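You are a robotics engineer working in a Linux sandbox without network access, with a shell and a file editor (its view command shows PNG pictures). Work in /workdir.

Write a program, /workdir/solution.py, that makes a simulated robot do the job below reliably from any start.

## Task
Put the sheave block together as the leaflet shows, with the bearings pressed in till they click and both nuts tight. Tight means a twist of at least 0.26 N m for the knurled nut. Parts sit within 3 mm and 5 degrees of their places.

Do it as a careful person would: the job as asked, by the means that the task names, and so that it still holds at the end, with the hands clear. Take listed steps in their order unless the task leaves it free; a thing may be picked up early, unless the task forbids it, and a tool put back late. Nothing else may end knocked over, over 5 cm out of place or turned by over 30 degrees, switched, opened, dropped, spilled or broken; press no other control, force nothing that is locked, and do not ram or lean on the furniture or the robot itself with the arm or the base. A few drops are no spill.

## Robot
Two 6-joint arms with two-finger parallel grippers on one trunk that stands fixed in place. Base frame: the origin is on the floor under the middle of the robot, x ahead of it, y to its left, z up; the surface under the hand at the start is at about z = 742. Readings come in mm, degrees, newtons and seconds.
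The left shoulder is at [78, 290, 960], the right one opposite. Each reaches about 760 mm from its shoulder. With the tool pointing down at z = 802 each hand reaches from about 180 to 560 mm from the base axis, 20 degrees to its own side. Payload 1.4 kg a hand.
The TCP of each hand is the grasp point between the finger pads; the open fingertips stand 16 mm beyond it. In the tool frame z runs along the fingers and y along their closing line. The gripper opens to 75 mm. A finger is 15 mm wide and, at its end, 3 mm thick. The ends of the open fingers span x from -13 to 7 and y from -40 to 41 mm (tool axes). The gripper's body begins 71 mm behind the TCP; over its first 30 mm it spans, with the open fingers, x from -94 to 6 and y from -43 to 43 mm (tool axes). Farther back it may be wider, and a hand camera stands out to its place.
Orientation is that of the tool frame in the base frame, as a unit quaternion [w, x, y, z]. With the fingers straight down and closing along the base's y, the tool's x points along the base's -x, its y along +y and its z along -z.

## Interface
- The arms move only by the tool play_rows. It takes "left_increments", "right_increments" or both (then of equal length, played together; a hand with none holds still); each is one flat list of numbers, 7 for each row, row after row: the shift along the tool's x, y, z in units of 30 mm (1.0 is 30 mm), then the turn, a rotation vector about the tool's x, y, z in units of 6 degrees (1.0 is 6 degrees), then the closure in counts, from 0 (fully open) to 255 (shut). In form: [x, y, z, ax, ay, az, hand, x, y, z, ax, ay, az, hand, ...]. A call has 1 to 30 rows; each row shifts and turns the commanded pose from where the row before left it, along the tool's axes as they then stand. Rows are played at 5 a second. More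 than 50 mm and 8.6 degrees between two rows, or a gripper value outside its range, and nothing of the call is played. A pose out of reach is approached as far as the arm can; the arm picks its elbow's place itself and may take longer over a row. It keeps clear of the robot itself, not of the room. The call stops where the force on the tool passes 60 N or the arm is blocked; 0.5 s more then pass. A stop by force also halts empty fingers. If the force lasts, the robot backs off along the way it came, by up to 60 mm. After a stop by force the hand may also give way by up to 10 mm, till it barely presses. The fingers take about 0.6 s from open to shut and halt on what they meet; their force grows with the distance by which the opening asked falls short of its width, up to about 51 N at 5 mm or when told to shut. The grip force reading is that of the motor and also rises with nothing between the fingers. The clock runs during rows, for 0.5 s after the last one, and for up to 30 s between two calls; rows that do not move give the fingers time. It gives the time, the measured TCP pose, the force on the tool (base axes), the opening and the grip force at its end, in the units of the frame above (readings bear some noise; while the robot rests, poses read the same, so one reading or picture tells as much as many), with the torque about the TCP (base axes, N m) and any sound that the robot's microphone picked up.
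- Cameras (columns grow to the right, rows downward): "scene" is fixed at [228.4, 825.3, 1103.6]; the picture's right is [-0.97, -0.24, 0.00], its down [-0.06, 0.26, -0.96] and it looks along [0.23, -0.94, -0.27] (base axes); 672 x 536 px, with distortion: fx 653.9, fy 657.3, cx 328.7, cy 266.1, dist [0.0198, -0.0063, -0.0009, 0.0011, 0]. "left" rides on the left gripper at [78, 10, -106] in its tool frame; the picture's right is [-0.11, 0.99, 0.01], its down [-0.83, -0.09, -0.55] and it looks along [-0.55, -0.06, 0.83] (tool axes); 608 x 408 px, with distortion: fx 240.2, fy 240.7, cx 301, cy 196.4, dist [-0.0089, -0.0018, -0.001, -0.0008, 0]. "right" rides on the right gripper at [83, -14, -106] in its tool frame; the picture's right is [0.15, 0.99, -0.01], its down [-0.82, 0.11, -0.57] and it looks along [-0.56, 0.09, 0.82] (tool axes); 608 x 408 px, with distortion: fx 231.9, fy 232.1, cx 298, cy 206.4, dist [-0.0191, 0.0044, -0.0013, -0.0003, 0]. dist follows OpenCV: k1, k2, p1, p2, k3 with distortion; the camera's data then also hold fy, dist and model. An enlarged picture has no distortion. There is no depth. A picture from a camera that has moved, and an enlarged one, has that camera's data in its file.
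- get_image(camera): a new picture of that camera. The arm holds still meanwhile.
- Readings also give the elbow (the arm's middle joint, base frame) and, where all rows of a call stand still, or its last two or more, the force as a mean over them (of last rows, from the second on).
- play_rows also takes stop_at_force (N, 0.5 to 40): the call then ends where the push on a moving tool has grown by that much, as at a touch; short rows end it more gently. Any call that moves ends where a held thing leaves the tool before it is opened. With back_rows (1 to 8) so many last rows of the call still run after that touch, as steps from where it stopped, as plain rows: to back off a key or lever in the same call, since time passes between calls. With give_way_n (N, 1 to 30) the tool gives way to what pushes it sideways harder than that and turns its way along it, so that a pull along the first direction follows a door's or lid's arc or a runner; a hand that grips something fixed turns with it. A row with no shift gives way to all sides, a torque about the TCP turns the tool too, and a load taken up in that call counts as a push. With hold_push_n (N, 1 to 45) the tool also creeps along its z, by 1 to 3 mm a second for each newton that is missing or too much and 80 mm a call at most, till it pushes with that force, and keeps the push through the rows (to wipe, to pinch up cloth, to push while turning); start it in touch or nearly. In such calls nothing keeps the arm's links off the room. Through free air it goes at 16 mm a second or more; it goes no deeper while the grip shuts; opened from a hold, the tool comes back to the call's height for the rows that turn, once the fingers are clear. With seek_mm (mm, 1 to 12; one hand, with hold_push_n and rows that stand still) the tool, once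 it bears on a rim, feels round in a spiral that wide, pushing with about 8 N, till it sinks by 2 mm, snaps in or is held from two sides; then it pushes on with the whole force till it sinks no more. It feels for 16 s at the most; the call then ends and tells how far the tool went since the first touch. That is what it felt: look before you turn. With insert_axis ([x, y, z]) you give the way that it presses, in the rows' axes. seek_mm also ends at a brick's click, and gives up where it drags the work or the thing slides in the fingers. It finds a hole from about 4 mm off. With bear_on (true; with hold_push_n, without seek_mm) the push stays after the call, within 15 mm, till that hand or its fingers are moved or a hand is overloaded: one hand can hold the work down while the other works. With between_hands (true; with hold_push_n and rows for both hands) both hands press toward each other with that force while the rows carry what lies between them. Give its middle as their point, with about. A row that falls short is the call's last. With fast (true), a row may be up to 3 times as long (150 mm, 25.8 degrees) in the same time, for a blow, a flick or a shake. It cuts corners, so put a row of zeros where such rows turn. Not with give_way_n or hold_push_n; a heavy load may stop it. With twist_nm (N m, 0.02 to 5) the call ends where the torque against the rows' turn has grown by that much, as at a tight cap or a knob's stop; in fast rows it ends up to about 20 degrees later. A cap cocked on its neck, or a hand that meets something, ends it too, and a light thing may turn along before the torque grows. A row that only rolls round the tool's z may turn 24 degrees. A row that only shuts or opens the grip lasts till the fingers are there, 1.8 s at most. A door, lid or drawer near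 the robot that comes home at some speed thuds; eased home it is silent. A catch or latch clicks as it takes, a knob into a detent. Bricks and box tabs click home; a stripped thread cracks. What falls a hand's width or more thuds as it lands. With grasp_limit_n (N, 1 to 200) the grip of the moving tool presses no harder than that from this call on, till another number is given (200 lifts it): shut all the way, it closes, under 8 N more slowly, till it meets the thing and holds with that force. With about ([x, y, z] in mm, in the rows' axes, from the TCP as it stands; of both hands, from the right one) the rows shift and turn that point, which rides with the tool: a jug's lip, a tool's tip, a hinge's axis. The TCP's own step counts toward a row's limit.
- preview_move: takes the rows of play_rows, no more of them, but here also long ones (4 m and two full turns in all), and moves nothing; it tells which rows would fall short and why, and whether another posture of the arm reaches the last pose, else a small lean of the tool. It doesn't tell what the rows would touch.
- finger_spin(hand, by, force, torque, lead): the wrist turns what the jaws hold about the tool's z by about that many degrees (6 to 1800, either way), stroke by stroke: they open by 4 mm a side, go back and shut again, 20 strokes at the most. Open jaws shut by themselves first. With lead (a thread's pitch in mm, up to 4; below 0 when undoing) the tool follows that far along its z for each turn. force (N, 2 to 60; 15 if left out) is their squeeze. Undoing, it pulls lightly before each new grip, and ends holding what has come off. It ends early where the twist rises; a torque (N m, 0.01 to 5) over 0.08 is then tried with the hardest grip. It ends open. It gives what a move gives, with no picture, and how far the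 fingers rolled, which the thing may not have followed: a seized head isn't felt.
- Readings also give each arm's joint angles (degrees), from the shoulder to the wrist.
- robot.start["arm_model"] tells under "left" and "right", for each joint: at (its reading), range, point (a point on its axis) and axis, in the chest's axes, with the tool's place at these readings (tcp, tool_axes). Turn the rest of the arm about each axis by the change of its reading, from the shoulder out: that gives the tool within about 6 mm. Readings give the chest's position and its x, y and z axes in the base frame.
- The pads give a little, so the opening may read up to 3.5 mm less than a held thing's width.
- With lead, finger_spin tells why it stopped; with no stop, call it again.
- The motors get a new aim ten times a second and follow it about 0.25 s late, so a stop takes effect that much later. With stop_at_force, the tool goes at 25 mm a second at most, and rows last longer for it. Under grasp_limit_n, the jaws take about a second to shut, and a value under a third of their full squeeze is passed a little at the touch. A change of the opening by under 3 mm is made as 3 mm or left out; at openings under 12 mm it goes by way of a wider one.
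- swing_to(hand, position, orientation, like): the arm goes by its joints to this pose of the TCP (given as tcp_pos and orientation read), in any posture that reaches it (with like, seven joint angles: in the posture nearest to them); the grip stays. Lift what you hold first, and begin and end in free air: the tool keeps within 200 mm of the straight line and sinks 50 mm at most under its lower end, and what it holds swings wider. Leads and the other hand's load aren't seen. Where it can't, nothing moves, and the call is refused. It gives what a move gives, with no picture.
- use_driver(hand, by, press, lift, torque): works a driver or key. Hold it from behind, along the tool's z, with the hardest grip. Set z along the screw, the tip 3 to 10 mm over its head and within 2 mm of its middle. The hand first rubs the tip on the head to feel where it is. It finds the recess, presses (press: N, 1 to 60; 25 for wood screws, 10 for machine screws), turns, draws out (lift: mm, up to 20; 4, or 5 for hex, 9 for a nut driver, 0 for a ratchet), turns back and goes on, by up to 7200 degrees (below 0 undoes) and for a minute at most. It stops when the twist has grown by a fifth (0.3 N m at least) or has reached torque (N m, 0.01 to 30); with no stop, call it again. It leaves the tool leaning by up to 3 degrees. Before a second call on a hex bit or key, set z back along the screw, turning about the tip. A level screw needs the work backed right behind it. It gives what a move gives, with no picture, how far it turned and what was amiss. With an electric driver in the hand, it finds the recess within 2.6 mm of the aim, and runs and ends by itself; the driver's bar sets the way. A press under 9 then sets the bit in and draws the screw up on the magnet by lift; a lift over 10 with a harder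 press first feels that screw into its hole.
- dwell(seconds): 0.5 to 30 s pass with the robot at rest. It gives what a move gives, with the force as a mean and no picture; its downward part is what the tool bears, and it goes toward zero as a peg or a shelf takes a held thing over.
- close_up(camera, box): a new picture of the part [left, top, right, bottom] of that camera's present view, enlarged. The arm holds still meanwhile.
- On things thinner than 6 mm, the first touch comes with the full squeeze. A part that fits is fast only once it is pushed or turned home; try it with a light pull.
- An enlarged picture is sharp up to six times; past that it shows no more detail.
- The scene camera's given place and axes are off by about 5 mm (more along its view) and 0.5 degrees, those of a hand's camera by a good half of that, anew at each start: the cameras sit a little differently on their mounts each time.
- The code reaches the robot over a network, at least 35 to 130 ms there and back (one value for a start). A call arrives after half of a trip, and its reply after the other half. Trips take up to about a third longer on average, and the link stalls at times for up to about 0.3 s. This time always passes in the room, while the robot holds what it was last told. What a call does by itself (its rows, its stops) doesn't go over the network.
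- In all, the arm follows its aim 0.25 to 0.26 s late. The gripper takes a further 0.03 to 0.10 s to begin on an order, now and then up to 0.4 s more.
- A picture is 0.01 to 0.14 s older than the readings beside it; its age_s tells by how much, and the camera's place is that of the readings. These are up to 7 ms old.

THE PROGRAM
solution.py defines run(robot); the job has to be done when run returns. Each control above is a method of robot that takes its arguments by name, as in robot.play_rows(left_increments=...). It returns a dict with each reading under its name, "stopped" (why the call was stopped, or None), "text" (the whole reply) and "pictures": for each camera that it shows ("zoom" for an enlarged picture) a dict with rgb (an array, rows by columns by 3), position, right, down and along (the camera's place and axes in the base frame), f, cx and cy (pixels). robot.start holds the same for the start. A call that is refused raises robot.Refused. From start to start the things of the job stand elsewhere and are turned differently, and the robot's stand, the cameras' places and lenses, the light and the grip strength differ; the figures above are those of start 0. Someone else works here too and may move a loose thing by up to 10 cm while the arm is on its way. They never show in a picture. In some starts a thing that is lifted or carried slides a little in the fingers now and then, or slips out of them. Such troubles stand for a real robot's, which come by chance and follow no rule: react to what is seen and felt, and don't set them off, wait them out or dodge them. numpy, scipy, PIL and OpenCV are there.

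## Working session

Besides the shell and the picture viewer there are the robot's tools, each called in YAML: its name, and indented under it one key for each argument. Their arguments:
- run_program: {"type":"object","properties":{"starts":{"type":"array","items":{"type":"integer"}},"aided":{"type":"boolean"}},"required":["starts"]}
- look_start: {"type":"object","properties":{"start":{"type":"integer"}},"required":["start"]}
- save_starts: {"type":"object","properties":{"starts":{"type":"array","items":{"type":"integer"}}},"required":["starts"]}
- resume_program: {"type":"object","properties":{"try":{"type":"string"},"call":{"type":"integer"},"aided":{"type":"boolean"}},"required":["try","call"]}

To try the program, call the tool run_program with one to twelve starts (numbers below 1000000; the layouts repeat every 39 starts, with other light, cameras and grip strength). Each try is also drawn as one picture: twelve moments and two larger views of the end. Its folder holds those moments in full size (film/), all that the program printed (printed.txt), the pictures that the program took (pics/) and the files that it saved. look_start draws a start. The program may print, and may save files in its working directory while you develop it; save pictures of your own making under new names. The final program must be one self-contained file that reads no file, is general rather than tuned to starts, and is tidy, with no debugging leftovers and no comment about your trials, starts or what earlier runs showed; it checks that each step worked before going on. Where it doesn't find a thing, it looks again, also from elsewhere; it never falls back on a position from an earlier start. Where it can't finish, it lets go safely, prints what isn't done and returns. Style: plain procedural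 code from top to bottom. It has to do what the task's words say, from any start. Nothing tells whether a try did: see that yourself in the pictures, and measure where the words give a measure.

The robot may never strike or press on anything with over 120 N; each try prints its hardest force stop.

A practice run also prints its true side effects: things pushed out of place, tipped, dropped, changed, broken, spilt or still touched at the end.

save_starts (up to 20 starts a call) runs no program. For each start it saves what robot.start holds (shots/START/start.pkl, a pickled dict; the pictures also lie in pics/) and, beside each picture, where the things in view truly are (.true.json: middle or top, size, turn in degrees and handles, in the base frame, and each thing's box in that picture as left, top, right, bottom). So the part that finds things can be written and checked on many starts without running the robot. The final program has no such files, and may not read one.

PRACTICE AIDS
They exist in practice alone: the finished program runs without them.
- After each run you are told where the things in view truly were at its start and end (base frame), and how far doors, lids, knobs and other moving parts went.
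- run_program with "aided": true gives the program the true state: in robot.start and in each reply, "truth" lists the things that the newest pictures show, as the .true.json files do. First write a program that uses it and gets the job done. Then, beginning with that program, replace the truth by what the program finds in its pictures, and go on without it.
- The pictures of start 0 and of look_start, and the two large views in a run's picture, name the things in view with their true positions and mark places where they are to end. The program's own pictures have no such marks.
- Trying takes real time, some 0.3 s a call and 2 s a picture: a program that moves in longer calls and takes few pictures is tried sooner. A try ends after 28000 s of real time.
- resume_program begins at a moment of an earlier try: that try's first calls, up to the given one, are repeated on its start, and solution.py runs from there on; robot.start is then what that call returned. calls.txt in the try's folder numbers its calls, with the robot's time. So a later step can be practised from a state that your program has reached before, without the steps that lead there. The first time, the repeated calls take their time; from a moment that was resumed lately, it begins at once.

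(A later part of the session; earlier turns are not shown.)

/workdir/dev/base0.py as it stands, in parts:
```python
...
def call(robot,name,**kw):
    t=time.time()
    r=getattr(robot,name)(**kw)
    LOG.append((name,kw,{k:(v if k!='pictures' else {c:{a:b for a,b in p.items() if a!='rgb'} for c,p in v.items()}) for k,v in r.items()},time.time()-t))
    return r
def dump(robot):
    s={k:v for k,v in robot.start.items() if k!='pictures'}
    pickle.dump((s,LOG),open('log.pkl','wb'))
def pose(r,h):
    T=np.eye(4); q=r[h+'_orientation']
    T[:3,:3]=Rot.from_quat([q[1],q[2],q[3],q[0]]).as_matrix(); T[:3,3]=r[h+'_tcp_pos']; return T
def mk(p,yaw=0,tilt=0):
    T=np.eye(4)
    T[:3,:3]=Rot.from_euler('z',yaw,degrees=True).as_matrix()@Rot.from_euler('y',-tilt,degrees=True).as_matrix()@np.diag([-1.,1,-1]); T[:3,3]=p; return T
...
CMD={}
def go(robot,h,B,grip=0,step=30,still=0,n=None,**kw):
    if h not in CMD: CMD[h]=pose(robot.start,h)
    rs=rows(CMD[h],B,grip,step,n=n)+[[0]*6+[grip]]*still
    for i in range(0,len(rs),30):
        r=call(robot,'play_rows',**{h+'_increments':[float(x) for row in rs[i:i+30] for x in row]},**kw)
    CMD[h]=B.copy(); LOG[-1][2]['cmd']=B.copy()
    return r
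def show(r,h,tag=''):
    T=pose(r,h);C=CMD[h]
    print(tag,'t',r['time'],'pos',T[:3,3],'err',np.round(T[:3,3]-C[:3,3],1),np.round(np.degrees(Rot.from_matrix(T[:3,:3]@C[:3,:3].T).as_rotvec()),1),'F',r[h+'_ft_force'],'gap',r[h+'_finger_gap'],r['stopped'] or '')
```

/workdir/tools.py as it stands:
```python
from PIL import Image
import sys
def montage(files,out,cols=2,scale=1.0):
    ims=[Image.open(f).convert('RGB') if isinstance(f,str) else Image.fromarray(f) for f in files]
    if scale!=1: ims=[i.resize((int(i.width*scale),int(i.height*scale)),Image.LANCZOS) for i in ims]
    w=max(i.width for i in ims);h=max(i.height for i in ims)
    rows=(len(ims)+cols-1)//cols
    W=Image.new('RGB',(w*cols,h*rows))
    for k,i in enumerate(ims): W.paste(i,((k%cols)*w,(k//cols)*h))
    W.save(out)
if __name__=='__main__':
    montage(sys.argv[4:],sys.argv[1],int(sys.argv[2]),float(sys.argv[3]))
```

```bash
cd /workdir && d=$(ls -d runs/* | tail -1); cat $d/printed.txt; ls $d/pics; head -5 $d/calls.txt
```

```text
time: 2.4
left_tcp_pos: [248.6, 399.0, 1000.8]
left_orientation: [0.002, 0.0, 1.0, 0.004]
left_ft_force: [-1.3, -2.3, 0.5]
left_moment: [0.03, 0.03, 0.08]
left_finger_gap: 75.1
left_gripper_force: 0.3
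left_joint angles: [-22.8, -4.5, 0.0, 104.1, 79.9, 90.4, -22.8]
left_elbow: [60.1, 300.0, 1223.0]
right_tcp_pos: [311.8, -117.2, 970.9]
right_orientation: [0.001, -0.002, 1.0, 0.004]
right_ft_force: [-0.5, 0.2, -0.8]
right_moment: [0.01, 0.02, -0.01]
right_finger_gap: 75.1
right_gripper_force: 0.1
right_joint angles: [31.5, 16.3, 0.0, 87.9, 75.4, 89.6, 31.4]
right_elbow: [139.8, -251.0, 1213.2]
left joints allow a turn about the tool's z of: [100.0, -150.0]
chest position: [0.1, 0.1, 960.1]
chest axes: [[1.0, 0.0, 0.0], [0.0, 1.0, 0.0], [0.0, 0.0, 1.0]]
dict_keys(['stopped', 'text', 'time', 'left_tcp_pos', 'left_orientation', 'left_ft_force', 'left_moment', 'left_finger_gap', 'left_gripper_force', 'left_joint angles', 'left_elbow', 'right_tcp_pos', 'right_orientation', 'right_ft_force', 'right_moment', 'right_finger_gap', 'right_gripper_force', 'right_joint angles', 'right_elbow', "left joints allow a turn about the tool's z of", 'chest position', 'chest axes', 'pictures']) dict_keys([])
 t 4.2 pos [437.1 -55.7 863.2] err [-2.9  4.3  3.2] [ 0.5 -0.6  0. ] F [-8.6, -3.6, -1.0] gap 75.1 
 t 4.9 pos [437.4 -55.5 863.1] err [-2.6  4.5  3.1] [ 0.6 -0.6  0. ] F [-6.1, -2.8, -1.6] gap 75.1 
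 t 5.7 pos [437.4 -55.5 863.1] err [-2.6  4.5  3.1] [ 0.6 -0.6  0. ] F [-6.3, -4.1, -2.2] gap 75.1 
 t 6.5 pos [437.4 -55.5 863.1] err [-2.6  4.5  3.1] [ 0.6 -0.6  0. ] F [-7.6, -3.1, -1.3] gap 75.1 
dwell t 12.1 pos [437.4 -55.5 863.1] err [-2.6  4.5  3.1] [ 0.6 -0.6  0. ] F [-7.4, -3.0, -1.9] gap 75.1 
ax0 t 12.9 pos [439.8 -55.5 862.6] err [-1.7  4.5  2.6] [ 0.5 -0.5  0. ] F [-6.9, -2.2, -1.7] gap 75.1 
ax0 t 13.6 pos [441.3 -55.7 862.6] err [-1.7  4.3  2.6] [ 0.5 -0.5  0. ] F [-6.5, -2.9, -0.4] gap 75.1 
ax0 t 14.4 pos [443.  -55.6 863. ] err [-1.5  4.4  3. ] [ 0.5 -0.5  0. ] F [-6.4, -2.4, -1.2] gap 75.1 
ax0 t 15.2 pos [445.2 -56.9 863.3] err [-0.8  3.1  3.3] [ 0.5 -0.6  0. ] F [-6.8, -3.6, -2.3] gap 75.1 
ax0 t 16.0 pos [446.  -56.1 863.1] err [-1.5  3.9  3.1] [ 0.5 -0.6  0. ] F [-6.4, -3.5, -0.8] gap 75.1 
ax0 t 16.8 pos [447.6 -56.5 863.2] err [-1.4  3.5  3.2] [ 0.5 -0.5  0. ] F [-7.0, -3.0, -1.0] gap 75.1 
ax0 t 17.6 pos [448.6 -56.9 862.9] err [-1.9  3.1  2.9] [ 0.5 -0.6  0. ] F [-6.3, -2.5, -0.4] gap 75.1 
ax0 t 18.3 pos [451.4 -57.6 862.7] err [-0.6  2.4  2.7] [ 0.5 -0.5  0. ] F [-4.1, -2.0, -1.1] gap 75.1 
ax0 t 19.1 pos [451.7 -57.3 862.6] err [1.2 2.7 2.6] [ 0.5 -0.6  0. ] F [-0.1, 1.2, 0.1] gap 75.1 
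ax0 t 19.9 pos [448.9 -58.5 859.9] err [-0.1  1.5 -0.1] [0.2 0.  0. ] F [3.0, 2.2, 0.2] gap 75.1 
ax0 t 20.7 pos [446.4 -59.3 856. ] err [-1.1  0.7 -4. ] [-0.1  0.5  0. ] F [6.3, 3.6, 1.0] gap 75.1 
ax0 t 21.5 pos [444.9 -60.  853.8] err [-1.1  0.  -6.2] [-0.2  0.8  0. ] F [5.0, 3.5, 0.9] gap 75.1 
ax0 t 22.2 pos [443.2 -60.6 854.1] err [-1.3 -0.6 -5.9] [-0.3  0.9  0.1] F [6.2, 2.4, -0.2] gap 75.1 
ax0 t 23.0 pos [442.4 -60.6 854.6] err [-0.6 -0.6 -5.4] [-0.3  0.9  0.1] F [5.6, 3.2, -0.6] gap 75.1 
ax0 t 23.8 pos [440.3 -60.6 854.8] err [-1.2 -0.6 -5.2] [-0.3  0.9  0.2] F [10.3, 3.7, 0.7] gap 75.1 
ax0 t 24.6 pos [439.7 -61.5 854.6] err [-0.3 -1.5 -5.4] [-0.3  0.9  0.2] F [8.4, 5.7, 0.5] gap 75.1 
ax1 t 25.4 pos [438.9 -61.3 854.1] err [-1.1 -2.8 -5.9] [-0.3  1.   0.1] F [0.9, 0.1, -1.0] gap 75.1 
ax1 t 26.1 pos [438.5 -60.4 854.3] err [-1.5 -3.4 -5.7] [-0.3  1.   0.1] F [-2.0, -1.2, -1.7] gap 75.1 
ax1 t 26.9 pos [439.  -59.5 854.9] err [-1.  -4.  -5.1] [-0.2  0.8  0.1] F [-2.0, -2.5, -1.6] gap 75.1 
ax1 t 27.7 pos [438.2 -57.2 855. ] err [-1.8 -3.2 -5. ] [-0.2  0.7  0.1] F [-2.8, -2.2, -1.2] gap 75.1 
ax1 t 28.5 pos [440.1 -54.8 858.3] err [ 0.1 -2.3 -1.7] [0.2 0.1 0.1] F [-3.7, -2.4, -0.9] gap 75.1 
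ax1 t 29.3 pos [440.  -54.  858.4] err [ 0.  -3.  -1.6] [0.2 0.1 0.1] F [-3.6, -1.9, -1.7] gap 75.1 
ax1 t 30.1 pos [441.  -51.3 862.2] err [ 1.  -1.8  2.2] [ 0.5 -0.3  0.1] F [-5.2, -3.5, -0.7] gap 75.1 
ax1 t 30.8 pos [441.  -50.  862.7] err [ 1.  -2.   2.7] [ 0.5 -0.3  0.2] F [-5.6, -4.5, -1.0] gap 75.1 
ax1 t 31.6 pos [441.2 -50.2 862.8] err [ 1.2 -0.7  2.8] [ 0.5 -0.3  0.1] F [-3.1, -2.6, 0.1] gap 75.1 
ax1 t 32.4 pos [441.2 -50.3 862.7] err [1.2 0.7 2.7] [ 0.5 -0.3  0.1] F [-3.8, -2.4, -0.6] gap 75.1 
ax1 t 33.2 pos [441.5 -51.2 863.1] err [1.5 1.3 3.1] [ 0.3 -0.5  0. ] F [-1.9, -0.3, 0.2] gap 75.1 
ax1 t 34.0 pos [441.6 -52.4 862.1] err [1.6 1.6 2.1] [ 0.5 -0.3 -0.1] F [-0.3, 0.0, 1.3] gap 75.1 
ax1 t 34.8 pos [439.7 -53.4 860. ] err [-0.3  2.1  0. ] [ 0.1  0.2 -0.1] F [3.2, 1.8, 0.7] gap 75.1 
ax1 t 35.5 pos [438.5 -55.3 858.1] err [-1.5  1.7 -1.9] [-0.1  0.5  0. ] F [4.6, 2.4, 1.2] gap 75.1 
ax1 t 36.3 pos [437.  -57.5 854.6] err [-3.   1.  -5.4] [-0.3  0.8  0. ] F [8.2, 5.4, -0.1] gap 75.1 
ax1 t 37.1 pos [436.8 -57.6 854.3] err [-3.2  2.4 -5.7] [-0.3  0.9  0. ] F [5.0, 4.9, 1.4] gap 75.1 
ax2 t 37.9 pos [437.1 -58.9 854.4] err [-2.9  1.1 -7.1] [-0.3  1.   0. ] F [3.3, 2.7, -1.5] gap 75.1 
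ax2 t 38.7 pos [436.9 -59.  854.4] err [-3.1  1.  -8.6] [-0.3  1.   0. ] F [1.7, 1.7, -0.9] gap 75.1 
ax2 t 39.5 pos [437.9 -58.8 857.5] err [-2.1  1.2 -7. ] [-0.3  0.9  0. ] F [3.6, 2.4, -0.9] gap 75.1 
ax2 t 40.2 pos [437.6 -58.8 858. ] err [-2.4  1.2 -8. ] [-0.3  0.9  0. ] F [-0.8, 0.2, -0.5] gap 75.1 
ax2 t 41.0 pos [438.4 -58.5 860.6] err [-1.6  1.5 -6.9] [-0.2  0.7  0. ] F [2.2, 1.4, -1.3] gap 75.1 
ax2 t 41.8 pos [437.9 -58.6 860.8] err [-2.1  1.4 -8.2] [-0.3  0.9  0. ] F [-1.7, -0.2, -1.4] gap 75.1 
ax2 t 42.6 pos [437.8 -58.5 862. ] err [-2.2  1.5 -8.5] [-0.3  0.9  0. ] F [1.3, 0.6, -0.9] gap 75.1 
ax2 t 43.4 pos [437.  -58.9 862.8] err [-3.   1.1 -9.2] [-0.5  1.   0. ] F [-1.4, -0.8, -1.0] gap 75.1 
ax2 t 44.1 pos [437.2 -58.9 862.7] err [-2.8  1.1 -7.8] [-0.3  1.   0. ] F [0.7, 1.4, -1.3] gap 75.1 
ax2 t 44.9 pos [437.2 -58.5 862.6] err [-2.8  1.5 -6.4] [-0.3  0.9  0. ] F [2.2, 1.0, -0.5] gap 75.1 
ax2 t 45.7 pos [437.3 -58.4 862.6] err [-2.7  1.6 -4.9] [-0.3  0.9  0. ] F [2.0, 0.9, 0.5] gap 75.1 
ax2 t 46.6 pos [437.5 -58.3 861.3] err [-2.5  1.7 -4.7] [-0.3  0.9  0. ] F [1.5, 0.8, 0.3] gap 75.1 
ax2 t 47.4 pos [437.7 -58.8 859.9] err [-2.3  1.2 -4.6] [-0.2  0.8  0. ] F [2.6, 1.8, 0.4] gap 75.1 
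ax2 t 48.1 pos [437.8 -58.4 859.5] err [-2.2  1.6 -3.5] [-0.2  0.7  0. ] F [5.2, 2.4, 0.7] gap 75.1 
ax2 t 48.9 pos [438.  -58.2 858.2] err [-2.   1.8 -3.3] [-0.2  0.7  0. ] F [5.0, 3.2, 0.9] gap 75.1 
ax2 t 49.7 pos [437.  -58.8 856. ] err [-3.   1.2 -4. ] [-0.3  0.8  0. ] F [6.2, 3.7, 1.0] gap 75.1 
taken dict_keys(['stopped', 'text', 'taken', 'pictures'])
3.02 times; it has an f, cx and cy of its own
3.05 times; it has an f, cx and cy of its own (410, 608, 3)
500 right hand would fall short: row 1 (row 1: joint 4 at its end (1 is at the shoulder); short by 34.0 mm and 0.0 degrees; no clear posture reaches the last pose from here; it does with the tool turned by [11.0, -11.0, 0.0] degrees about the base axes)
520 right hand would fall short: row 1 (row 1: joint 4 at its end (1 is at the shoulder); short by 85.0 mm and 0.0 degrees; no clear posture reaches the last pose from here; it does with the tool turned by [11.0, -11.0, 0.0] degrees about the base axes)
530 right hand would fall short: row 1 (row 1: joint 4 at its end (1 is at the shoulder); short by 105.0 mm and 0.0 degrees; no clear posture reaches the last pose from here; it does with the tool turned by [0.0, -15.0, 0.0] degrees about the base axes)
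540 right hand would fall short: row 1 (row 1: joint 4 at its end (1 is at the shoulder); short by 123.0 mm and 0.0 degrees; no clear posture reaches the last pose from here; it does with the tool turned by [0.0, -15.0, 0.0] degrees about the base axes)
560 right hand would fall short: row 1 (row 1: joint 4 at its end (1 is at the shoulder); short by 160.0 mm and 0.0 degrees; no clear posture reaches the last pose from here; it does with the tool turned by [0.0, -30.0, 0.0] degrees about the base axes)
[1.27, 0.92, 0.39, 0.4, 0.68, 2.31, 0.65, 0.37, 0.38, 0.39, 0.36, 0.39, 0.4, 0.63, 0.36, 0.37, 0.37, 0.36, 0.36, 0.33, 0.59, 0.35, 0.36, 0.39, 0.38, 0.4, 0.41, 0.67, 0.39, 0.37, 0.38, 0.37, 0.4, 0.39, 0.61, 0.37, 0.41, 0.35, 0.38, 0.35, 0.36, 0.67, 0.36, 0.35, 0.36, 0.36, 0.35, 0.35, 0.65, 0.38, 0.34, 0.33, 0.35, 0.45, 0.52, 0.42, 0.39, 0.32, 0.09, 0.09, 0.08, 0.09]
000_left.json
000_left.png
000_right.json
000_right.png
000_scene.json
000_scene.png
063_right.json
063_right.png
064_zoom.json
064_zoom.png
065_zoom.json
065_zoom.png
1 2.4 s play_rows
2 4.2 s play_rows
3 4.9 s play_rows
4 5.7 s play_rows
5 6.5 s play_rows
```

```bash
cd /workdir && cat > dev/kin.py <<'E'
import numpy as np
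from scipy.spatial.transform import Rotation as Rot
def rx(a): c,s=np.cos(a),np.sin(a); return np.array([[1,0,0],[0,c,-s],[0,s,c]])
def ry(a): c,s=np.cos(a),np.sin(a); return np.array([[c,0,s],[0,1,0],[-s,0,c]])
def rz(a): c,s=np.cos(a),np.sin(a); return np.array([[c,-s,0],[s,c,0],[0,0,1]])
SG={'left':np.array([-1,1,1,1,1,1.]),'right':np.array([1,1,1,1,-1,-1.])}
def toq(h,j):
    q=np.array([j[0],j[1],j[3],j[4],j[5]-90,j[6]]); return np.radians(q*SG[h])
P0=np.array([60,300,960,20,264,245,60,0,74,166,44,0.])
def fk(h,q,P=P0):
    s=1 if h=='left' else -1
    p=np.array([P[0],s*P[1],P[2]]); R=rz(q[0]); p=p+R@[P[3],0,0]
    R=R@ry(q[1]); p=p+R@[0,0,P[4]]
    R=R@ry(q[2]); p=p+R@[-P[6],0,P[5]]
    R=R@ry(q[3]); p=p+R@[P[7],0,P[8]]
    R=R@rx(-q[4])@rz(-q[5]); p=p+R@[P[10],P[11],P[9]]
    T=np.eye(4);T[:3,:3]=R;T[:3,3]=p;return T
E
cat > dev/t1.py <<'E'
from kin import *; import pickle
from scipy.optimize import least_squares
D=[]
for i in range(40):
    s=pickle.load(open(f'../shots/{i}/start.pkl','rb'))
    for h in ['left','right']:
        m=s['arm_model'][h]; D.append((h,toq(h,m['at']),np.array(m['tcp'])+[0,0,960],np.array(m['tool_axes']).T,np.array(s[h+'_tcp_pos'])))
        if i<3:
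            P=np.array(m['point']);A=np.array(m['axis'])
            print(np.linalg.norm(P[3]-P[1]),np.linalg.norm(P[4]-P[3]),np.dot(P[5]-P[4],np.cross(A[4],A[5])), np.array(m['tool_axes'])@(m['tcp']-P[6]))
def res(P): return np.concatenate([fk(h,q,P)[:3,3]-p for h,q,p,R,_ in D]+[0.02*(P-P0)])
r=least_squares(res,P0); print(np.round(r.x,2),np.std(r.fun))
print(max(np.degrees(Rot.from_matrix(fk(h,q)[:3,:3]@R.T).magnitude()) for h,q,p,R,_ in D))
print(np.std([p-p2 for h,q,p,R,p2 in D],0))
E
cd dev && python3 t1.py
```

```text
263.9949241936291 252.20001982553447 73.97519280400005 [ 4.3917860e+01 -3.2450000e-02  1.3104258e+02]
263.95685253465194 252.29546171106605 -74.036470926 [ 4.399345e+01 -2.663000e-02  1.310432e+02]
263.96516815670964 252.244563866102 73.93501894500001 [4.4095460e+01 5.8360000e-02 1.3097163e+02]
263.9649597958032 252.2585181911604 -74.057110946 [4.3989720e+01 4.2130000e-02 1.3104092e+02]
264.0059469027166 252.21120117869467 73.983802944 [ 4.3986720e+01 -4.2300000e-03  1.3097688e+02]
264.00140151143137 252.23397867852776 -74.02599184999998 [4.4028000e+01 1.8200000e-02 1.3096899e+02]
[5.9520e+01 2.9999e+02 9.6006e+02 2.0060e+01 2.6403e+02 2.4512e+02
 5.9970e+01 2.0000e-01 7.3910e+01 1.6643e+02 4.3500e+01 0.0000e+00] 0.03419099222146323
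0.013642635314216498
[0.12297739 0.15483863 0.0958433 ]
```

```bash
cd /workdir && python3 tools.py v/a.png 2 1 runs/004_start0/pics/063_right.png runs/004_start0/pics/064_zoom.png runs/004_start0/film/11*.png shots/4/pics/000_scene.png; cat runs/004_start0/pics/06[345]*.json
```

```text
{"position": [356.2, -71.9, 965.0], "right": [-0.1462, 0.9893, 0.0086], "down": [0.8244, 0.117, 0.5537], "along": [0.5467, 0.0881, -0.8327], "f": 231.9, "cx": 298.0, "cy": 206.4, "fy": 232.1, "dist": [-0.0191, 0.0044, -0.0013, -0.0003, 0], "model": "radial", "age_s": 0.076}{"position": [356.2, -71.9, 965.0], "right": [-0.1462, 0.9893, 0.0085], "down": [0.8245, 0.117, 0.5536], "along": [0.5466, 0.088, -0.8327], "f": 700.9, "cx": 297.7, "cy": 202.4, "age_s": 0.09}{"position": [356.2, -71.9, 965.0], "right": [-0.1462, 0.9893, 0.0085], "down": [0.8245, 0.117, 0.5535], "along": [0.5466, 0.088, -0.8328], "f": 707.7, "cx": 297.7, "cy": 202.6, "age_s": 0.079}
```

View /workdir/v/a.png

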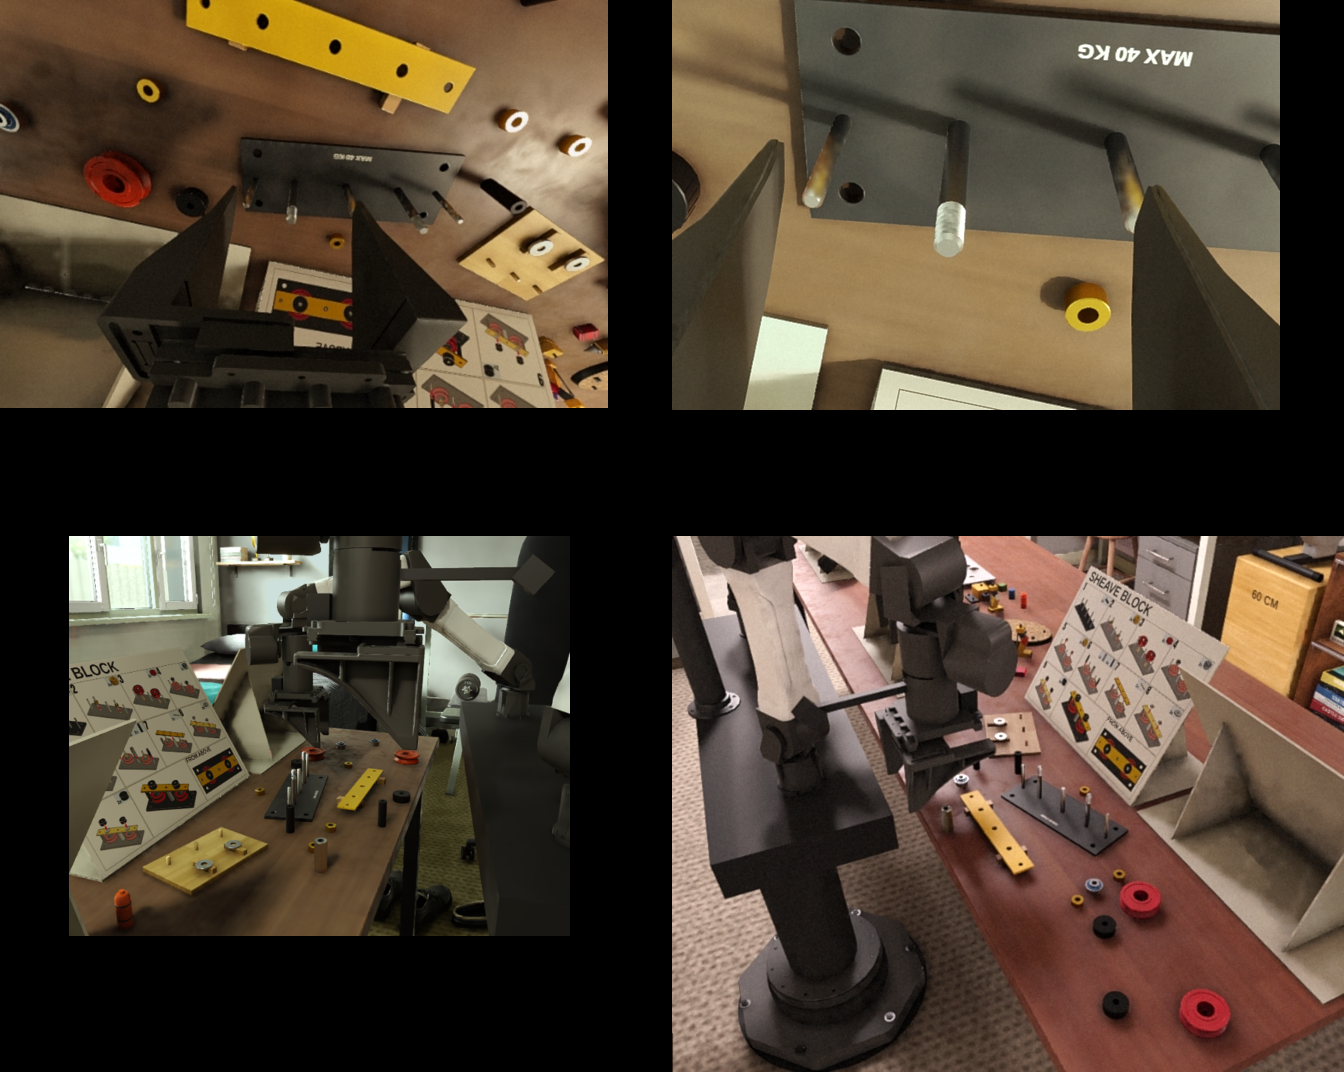

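```bash
cd /workdir && cat >> dev/kin.py <<'E'
def ik(h,T):
    s=1 if h=='left' else -1
    R=T[:3,:3]; W=T[:3,3]-R@[44,0,166]-[60,s*300,960]
    q0=np.arctan2(W[1],W[0]); L=rz(-q0)@R
    pitch=np.arctan2(L[0,2],L[2,2])%(2*np.pi); q4=np.arcsin(L[1,2])
    M=(ry(pitch)@rx(-q4)).T@L; q5=-np.arctan2(M[1,0],M[0,0])
    r=np.hypot(W[0],W[1])-20-74*np.sin(pitch); z=W[2]-74*np.cos(pitch)
    b=np.hypot(245,60); d=np.hypot(r,z); c=(d*d-264**2-b*b)/(2*264*b)
    if abs(c)>1: return None
    e=np.arccos(c); q1=np.arctan2(r,z)-np.arctan2(b*np.sin(e),264+b*c); q2=e+np.arctan2(60,245)
    return np.array([q0,q1,q2,pitch-q1-q2,q4,q5])
E
cat > dev/t2.py <<'E'
from kin import *; from base0 import pose; import pickle
np.set_printoptions(precision=2,suppress=True,linewidth=200)
s,L=pickle.load(open('../runs/004_start0/log.pkl','rb'))
prev=None
for n,kw,r,t in L[1:40]:
    if 'cmd' in r:
        qc=np.degrees(ik('right',r['cmd'])); q=np.degrees(toq('right',r['right_joint angles'])); q2=np.degrees(ik('right',pose(r,'right')))
        print(qc-prev if prev is not None else qc, q-qc); prev=qc
E
cd dev; python3 t2.py
```

```text
[ 29.51  54.64  52.03  73.33   0.   -29.51] [ 0.59 -1.24  1.47 -0.93  0.2  -0.49]
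[0. 0. 0. 0. 0. 0.] [ 0.59 -1.34  1.47 -0.93  0.2  -0.49]
[0. 0. 0. 0. 0. 0.] [ 0.59 -1.34  1.47 -0.93  0.2  -0.49]
[0. 0. 0. 0. 0. 0.] [ 0.59 -1.34  1.47 -0.93  0.2  -0.49]
[-0.09  0.46 -0.86  0.4   0.    0.09] [ 0.48 -0.8   0.73 -0.63  0.2  -0.48]
[-0.09  0.47 -0.88  0.41  0.    0.09] [ 0.46 -0.77  0.71 -0.54  0.2  -0.46]
[-0.09  0.48 -0.9   0.42  0.    0.09] [ 0.45 -0.85  0.71 -0.65  0.2  -0.45]
[-0.09  0.49 -0.92  0.43  0.    0.09] [ 0.33 -0.95  0.73 -0.58  0.2  -0.33]
[-0.08  0.51 -0.95  0.44  0.    0.08] [ 0.42 -1.05  1.18 -0.82  0.2  -0.42]
[-0.08  0.52 -0.98  0.46  0.    0.08] [ 0.4  -0.97  0.85 -0.58  0.2  -0.4 ]
[-0.08  0.53 -1.01  0.47  0.    0.08] [ 0.39 -1.3   1.66 -1.05  0.2  -0.39]
[-0.08  0.55 -1.04  0.49  0.    0.08] [ 0.17 -0.95  1.1  -0.84  0.2  -0.27]
[ 0.08 -0.55  1.04 -0.49  0.   -0.08] [ 0.19 -0.4   0.06 -0.45  0.2  -0.19]
[ 0.08 -0.53  1.01 -0.47  0.   -0.08] [ 0.1   0.13 -0.15 -0.08  0.2  -0.1 ]
[ 0.08 -0.52  0.98 -0.46  0.   -0.08] [ 0.12  0.65 -0.22  0.08  0.2  -0.02]
[ 0.08 -0.51  0.95 -0.44  0.   -0.08] [ 0.03  1.05 -0.47  0.22  0.2   0.07]
[ 0.09 -0.49  0.92 -0.43  0.   -0.09] [-0.05  1.05 -0.49  0.45  0.2   0.15]
[ 0.09 -0.48  0.9  -0.42  0.   -0.09] [-0.04  1.23 -0.99  0.66  0.2   0.24]
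[ 0.09 -0.47  0.88 -0.41  0.   -0.09] [-0.02  1.   -0.67  0.47  0.2   0.22]
[ 0.09 -0.46  0.86 -0.4   0.   -0.09] [-0.21  1.16 -0.83  0.57  0.2   0.41]
[ 0.15  0.26 -0.48  0.22  0.   -0.15] [-0.26  0.8  -0.04  0.24  0.2   0.36]
[ 0.15  0.26 -0.49  0.23  0.   -0.15] [-0.32  0.54  0.35  0.12  0.2   0.42]
[ 0.15  0.27 -0.5   0.23  0.   -0.15] [-0.37  0.27  0.65 -0.22  0.2   0.47]
[ 0.15  0.27 -0.51  0.24  0.   -0.15] [-0.22 -0.01  1.06 -0.45  0.2   0.42]
[ 0.15  0.28 -0.52  0.24  0.   -0.15] [-0.27 -0.29  0.78 -0.59  0.2   0.47]
[ 0.15  0.28 -0.53  0.25  0.   -0.15] [-0.32 -0.57  1.31 -0.74  0.2   0.42]
[ 0.15  0.29 -0.54  0.25  0.   -0.15] [-0.27 -0.76  0.85 -0.49  0.2   0.47]
[ 0.15  0.29 -0.55  0.26  0.   -0.15] [-0.32 -0.95  1.1  -0.65  0.2   0.42]
[-0.15 -0.29  0.55 -0.26  0.    0.15] [-0.17 -0.66  0.55 -0.39  0.2   0.37]
[-0.15 -0.29  0.54 -0.25  0.    0.15] [-0.02 -0.37  0.01 -0.14  0.2   0.22]
[-0.15 -0.28  0.53 -0.25  0.    0.15] [ 0.03 -0.09 -0.62  0.11  0.2   0.07]
[-0.15 -0.28  0.52 -0.24  0.    0.15] [-0.02  0.19 -0.94  0.35  0.2  -0.08]
[-0.15 -0.27  0.51 -0.24  0.    0.15] [ 0.13  0.47 -0.85  0.48  0.2  -0.23]
[-0.15 -0.27  0.5  -0.23  0.    0.15] [ 0.18  0.64 -0.75  0.62  0.2  -0.18]
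[-0.15 -0.26  0.49 -0.23  0.    0.15] [ 0.24  0.7   0.06  0.14  0.2  -0.24]
[-0.15 -0.26  0.48 -0.22  0.    0.15] [ 0.39  0.96 -0.43  0.37  0.2  -0.39]
[ 0.   -0.03 -0.29  0.32  0.    0.  ] [ 0.19  0.99 -0.13  0.15  0.2  -0.19]
[ 0.   -0.02 -0.3   0.32  0.    0.  ] [ 0.19  1.01  0.17 -0.18  0.2  -0.19]
```

```bash
cd /workdir && cat >> dev/base0.py <<'E'
def zoom_at(robot,cam,p,X,z):
    d=np.array(X)-p['position']; u=p['cx']+p['f']*(d@p['right'])/(d@p['along']); v=p['cy']+p['f']*(d@p['down'])/(d@p['along'])
    H,W=p['rgb'].shape[:2]; w,hh=W/z/2,H/z/2
    u=np.clip(u,w,W-w);v=np.clip(v,hh,H-hh)
    return call(robot,'close_up',camera=cam,box=[float(u-w),float(v-hh),float(u+w),float(v+hh)])
def pic(robot,cam): return call(robot,'get_image',camera=cam)['pictures'][cam]
E
cat dev/base0.py dev/kin.py > solution.py; cat >> solution.py <<'E'
def ok(h,T):
    q=ik(h,T)
    return q is not None and np.degrees(q[2])>28 and np.degrees(q[3])<84 and abs(np.degrees(q[5]))<112
def run(robot):
    sc=robot.start['pictures']['scene']
    for X in [[467,-6,790],[460,70,780],[282,-273,751],[370,-381,750],[510,260,758],[352,0,752]]:
        zoom_at(robot,'scene',sc,X,6)
    go(robot,'left',mk([250,400,1000]))
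    things={'right':[[282,-273,760],[370,-381,758],[405,-195,752],[516,-169,756],[475,-99,800],[472,-61,814],[467,-6,800],[352,-48,758]],
            'left':[[366,241,787],[441,140,787],[500,233,761],[462,49,814]]}
    rng=np.random.default_rng(0)
    for h,s in [('right',-1),('left',1)]:
        for X in things[h]:
            T=mk(np.array(X)+[-20,0,28],0,15); U=T.copy();U[2,3]=880
            go(robot,h,U); go(robot,h,T,step=15,still=1); p=pic(robot,h); zoom_at(robot,h,p,X,2.5); zoom_at(robot,h,p,X,5); go(robot,h,U)
        n=0
        while n<30:
            T=mk([rng.uniform(270,500),s*rng.uniform(-60,380),rng.uniform(860,980)],rng.uniform(-75,75),rng.uniform(-10,30))
            if not all(ok(h,mk(CMD[h][:3,3]*(1-a)+T[:3,3]*a)@np.block([[np.diag([-1.,1,-1])@(Rot.from_matrix(CMD[h][:3,:3])*Rot.from_rotvec(a*Rot.from_matrix(CMD[h][:3,:3].T@T[:3,:3]).as_rotvec())).as_matrix(),np.zeros((3,1))],[np.zeros((1,3)),1]])) for a in np.linspace(.1,1,6)): continue
            n+=1; go(robot,h,T,still=1); pic(robot,h)
        go(robot,h,mk([250,s*400,1000]))
    h='right'
    go(robot,h,mk([467,-6,880],0,15),grip=130)
    r=go(robot,h,mk([467,-6,790],0,15),grip=130,step=10);show(r,h); pic(robot,h)
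    r=go(robot,h,CMD[h],grip=255,still=2);show(r,h); pic(robot,h)
    for i in range(1,8):
        r=go(robot,h,mk([467-4*i,-6,790],0,15),grip=255,still=2);show(r,h)
    pic(robot,h)
    for i in range(1,6):
        r=go(robot,h,mk([467-28,-6,790+5*i],0,15),grip=255,still=2);show(r,h)
    pic(robot,h);pic(robot,'scene')
    r=go(robot,h,mk([467-28,-6,790],0,15),grip=255,step=3);show(r,h)
    r=go(robot,h,CMD[h],grip=130,still=2);show(r,h)
    go(robot,h,mk([440,-6,880],0,15),grip=130)
    dump(robot)
E
```

```text
(no output)
```

run_program:
  starts: [0]

```text
start 0: the program ran to its end; ended at 280 s after 224 calls; force stops 0; side effects: none; picture: runs/005_start0/film.png
truly, at the start (base frame, mm): pulley wall plate middle [467.0, -6.0, 778.0], turned -85.0 degrees; cover plate middle [352.0, -48.0, 756.0], turned -97.0 degrees; steel pillar middle [366.0, 241.0, 765.0], turned -61.0 degrees; brass spacer middle [543.0, 3.0, 747.0], turned 37.0 degrees; brass spacer middle [378.0, 120.0, 747.0], turned -159.0 degrees; pulley sheave middle [282.0, -273.0, 751.0], turned 160.0 degrees; keeper roller middle [299.0, 81.0, 764.0], turned -18.0 degrees; thick washer middle [515.0, 295.0, 759.0], turned -133.0 degrees; brass spacer middle [405.0, -195.0, 747.0], turned 60.0 degrees; brass spacer middle [389.0, 190.0, 747.0], turned -15.0 degrees; pulley sheave middle [499.0, -243.0, 751.0], turned 178.0 degrees; keeper roller middle [441.0, 140.0, 764.0], turned 18.0 degrees; thick washer middle [500.0, 233.0, 759.0], turned -120.0 degrees; flanged bearing middle [370.0, -381.0, 750.0], turned 72.0 degrees; knurled nut middle [516.0, -169.0, 749.0], turned 35.0 degrees; flanged bearing middle [449.0, -333.0, 750.0], turned 56.0 degrees
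truly, at the end (base frame, mm): pulley wall plate middle [453.0, -7.0, 778.0], turned -86.0 degrees; cover plate middle [352.0, -48.0, 756.0], turned -97.0 degrees; steel pillar middle [366.0, 241.0, 765.0], turned -61.0 degrees; brass spacer middle [543.0, 3.0, 747.0], turned 37.0 degrees; brass spacer middle [378.0, 120.0, 747.0], turned -159.0 degrees; pulley sheave middle [282.0, -273.0, 751.0], turned 160.0 degrees; keeper roller middle [299.0, 81.0, 764.0], turned -18.0 degrees; thick washer middle [515.0, 295.0, 759.0], turned -133.0 degrees; brass spacer middle [405.0, -195.0, 747.0], turned 60.0 degrees; brass spacer middle [389.0, 190.0, 747.0], turned -15.0 degrees; pulley sheave middle [499.0, -243.0, 751.0], turned 178.0 degrees; keeper roller middle [441.0, 140.0, 764.0], turned 18.0 degrees; thick washer middle [500.0, 233.0, 759.0], turned -120.0 degrees; flanged bearing middle [370.0, -381.0, 750.0], turned 72.0 degrees; knurled nut middle [516.0, -169.0, 749.0], turned 35.0 degrees; flanged bearing middle [449.0, -333.0, 750.0], turned 56.0 degrees
 t 258.8 pos [468.5  -4.5 797.3] err [1.5 1.5 7.3] [ 0.6 -0.5  0.4] F [1.6, 0.5, 2.3] gap 37.1 
 t 260.2 pos [468.2  -4.2 795.8] err [1.2 1.8 5.8] [ 0.9 -0.5  0.3] F [1.0, -0.2, 0.9] gap 7.7 
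 t 261.5 pos [468.   -4.1 795.9] err [5.  1.9 5.9] [ 1.1 -0.9  0.3] F [4.4, 2.0, 3.3] gap 7.7 
 t 262.7 pos [467.8  -4.  796. ] err [8.8 2.  6. ] [ 1.3 -1.2  0.4] F [5.4, 1.2, 3.1] gap 7.7 
 t 263.9 pos [467.5  -3.9 796.1] err [12.5  2.1  6.1] [ 1.7 -1.7  0.3] F [5.8, 1.6, 2.4] gap 7.6 
 t 265.1 pos [467.2  -3.9 796.2] err [16.2  2.1  6.2] [ 2.1 -2.4 -0.2] F [7.5, 1.0, 2.0] gap 7.6 
 t 266.2 pos [466.3  -3.8 796.2] err [19.3  2.2  6.2] [ 2.  -3.1 -0.5] F [7.5, 3.0, 0.6] gap 7.6 
 t 267.4 pos [464.7  -3.8 796.3] err [21.7  2.2  6.3] [ 2.1 -3.6 -1. ] F [8.9, 2.2, 1.5] gap 7.6 
 t 268.6 pos [462.1  -3.6 796.1] err [23.1  2.4  6.1] [ 1.9 -3.9 -1.1] F [7.4, 1.8, 1.7] gap 7.6 
 t 269.9 pos [461.1  -3.8 796.4] err [22.1  2.2  1.4] [ 1.9 -3.8 -1.3] F [6.4, 2.1, 0.3] gap 7.6 
 t 271.1 pos [460.7  -4.2 796.3] err [21.7  1.8 -3.7] [ 1.8 -3.8 -1.4] F [3.5, -0.4, -0.8] gap 7.6 
 t 272.2 pos [458.6  -4.  796.6] err [19.6  2.  -8.4] [ 1.7 -3.5 -1.6] F [5.1, 0.3, -2.3] gap 7.6 
 t 273.4 pos [455.8  -4.3 796.9] err [ 16.8   1.7 -13.1] [ 1.5 -3.1 -1.8] F [4.0, 0.8, -4.7] gap 7.6 
 t 274.6 pos [453.   -5.  797.5] err [ 14.    1.  -17.5] [ 1.3 -2.4 -1.8] F [0.6, -0.6, -5.7] gap 7.6 
 t 277.1 pos [453.6  -4.3 795.8] err [14.6  1.7  5.8] [ 1.5 -2.7 -1.9] F [3.7, 1.7, 3.5] gap 7.6 
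 t 278.5 pos [447.1  -6.2 794. ] err [ 8.1 -0.2  4. ] [ 0.6 -1.4 -0.8] F [0.9, -0.3, 1.1] gap 36.5
```

```bash
cd /workdir && P=runs/005_start0/pics; ls $P/*zoom.png | tr '\n' ' '; python3 tools.py v/a.png 2 1 $P/00[1-6]_zoom.png; Z=($(ls $P/*zoom.png)); python3 tools.py v/b.png 3 1 $(for i in 7 9 11 13 15 17 19 21 23 25 27 29; do echo ${Z[$i]}; done)
```

```text
runs/005_start0/pics/001_zoom.png runs/005_start0/pics/002_zoom.png runs/005_start0/pics/003_zoom.png runs/005_start0/pics/004_zoom.png runs/005_start0/pics/005_zoom.png runs/005_start0/pics/006_zoom.png runs/005_start0/pics/012_zoom.png runs/005_start0/pics/013_zoom.png runs/005_start0/pics/019_zoom.png runs/005_start0/pics/020_zoom.png runs/005_start0/pics/026_zoom.png runs/005_start0/pics/027_zoom.png runs/005_start0/pics/033_zoom.png runs/005_start0/pics/034_zoom.png runs/005_start0/pics/039_zoom.png runs/005_start0/pics/040_zoom.png runs/005_start0/pics/046_zoom.png runs/005_start0/pics/047_zoom.png runs/005_start0/pics/053_zoom.png runs/005_start0/pics/054_zoom.png runs/005_start0/pics/060_zoom.png runs/005_start0/pics/061_zoom.png runs/005_start0/pics/141_zoom.png runs/005_start0/pics/142_zoom.png runs/005_start0/pics/148_zoom.png runs/005_start0/pics/149_zoom.png runs/005_start0/pics/154_zoom.png runs/005_start0/pics/155_zoom.png runs/005_start0/pics/161_zoom.png runs/005_start0/pics/162_zoom.png 
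```

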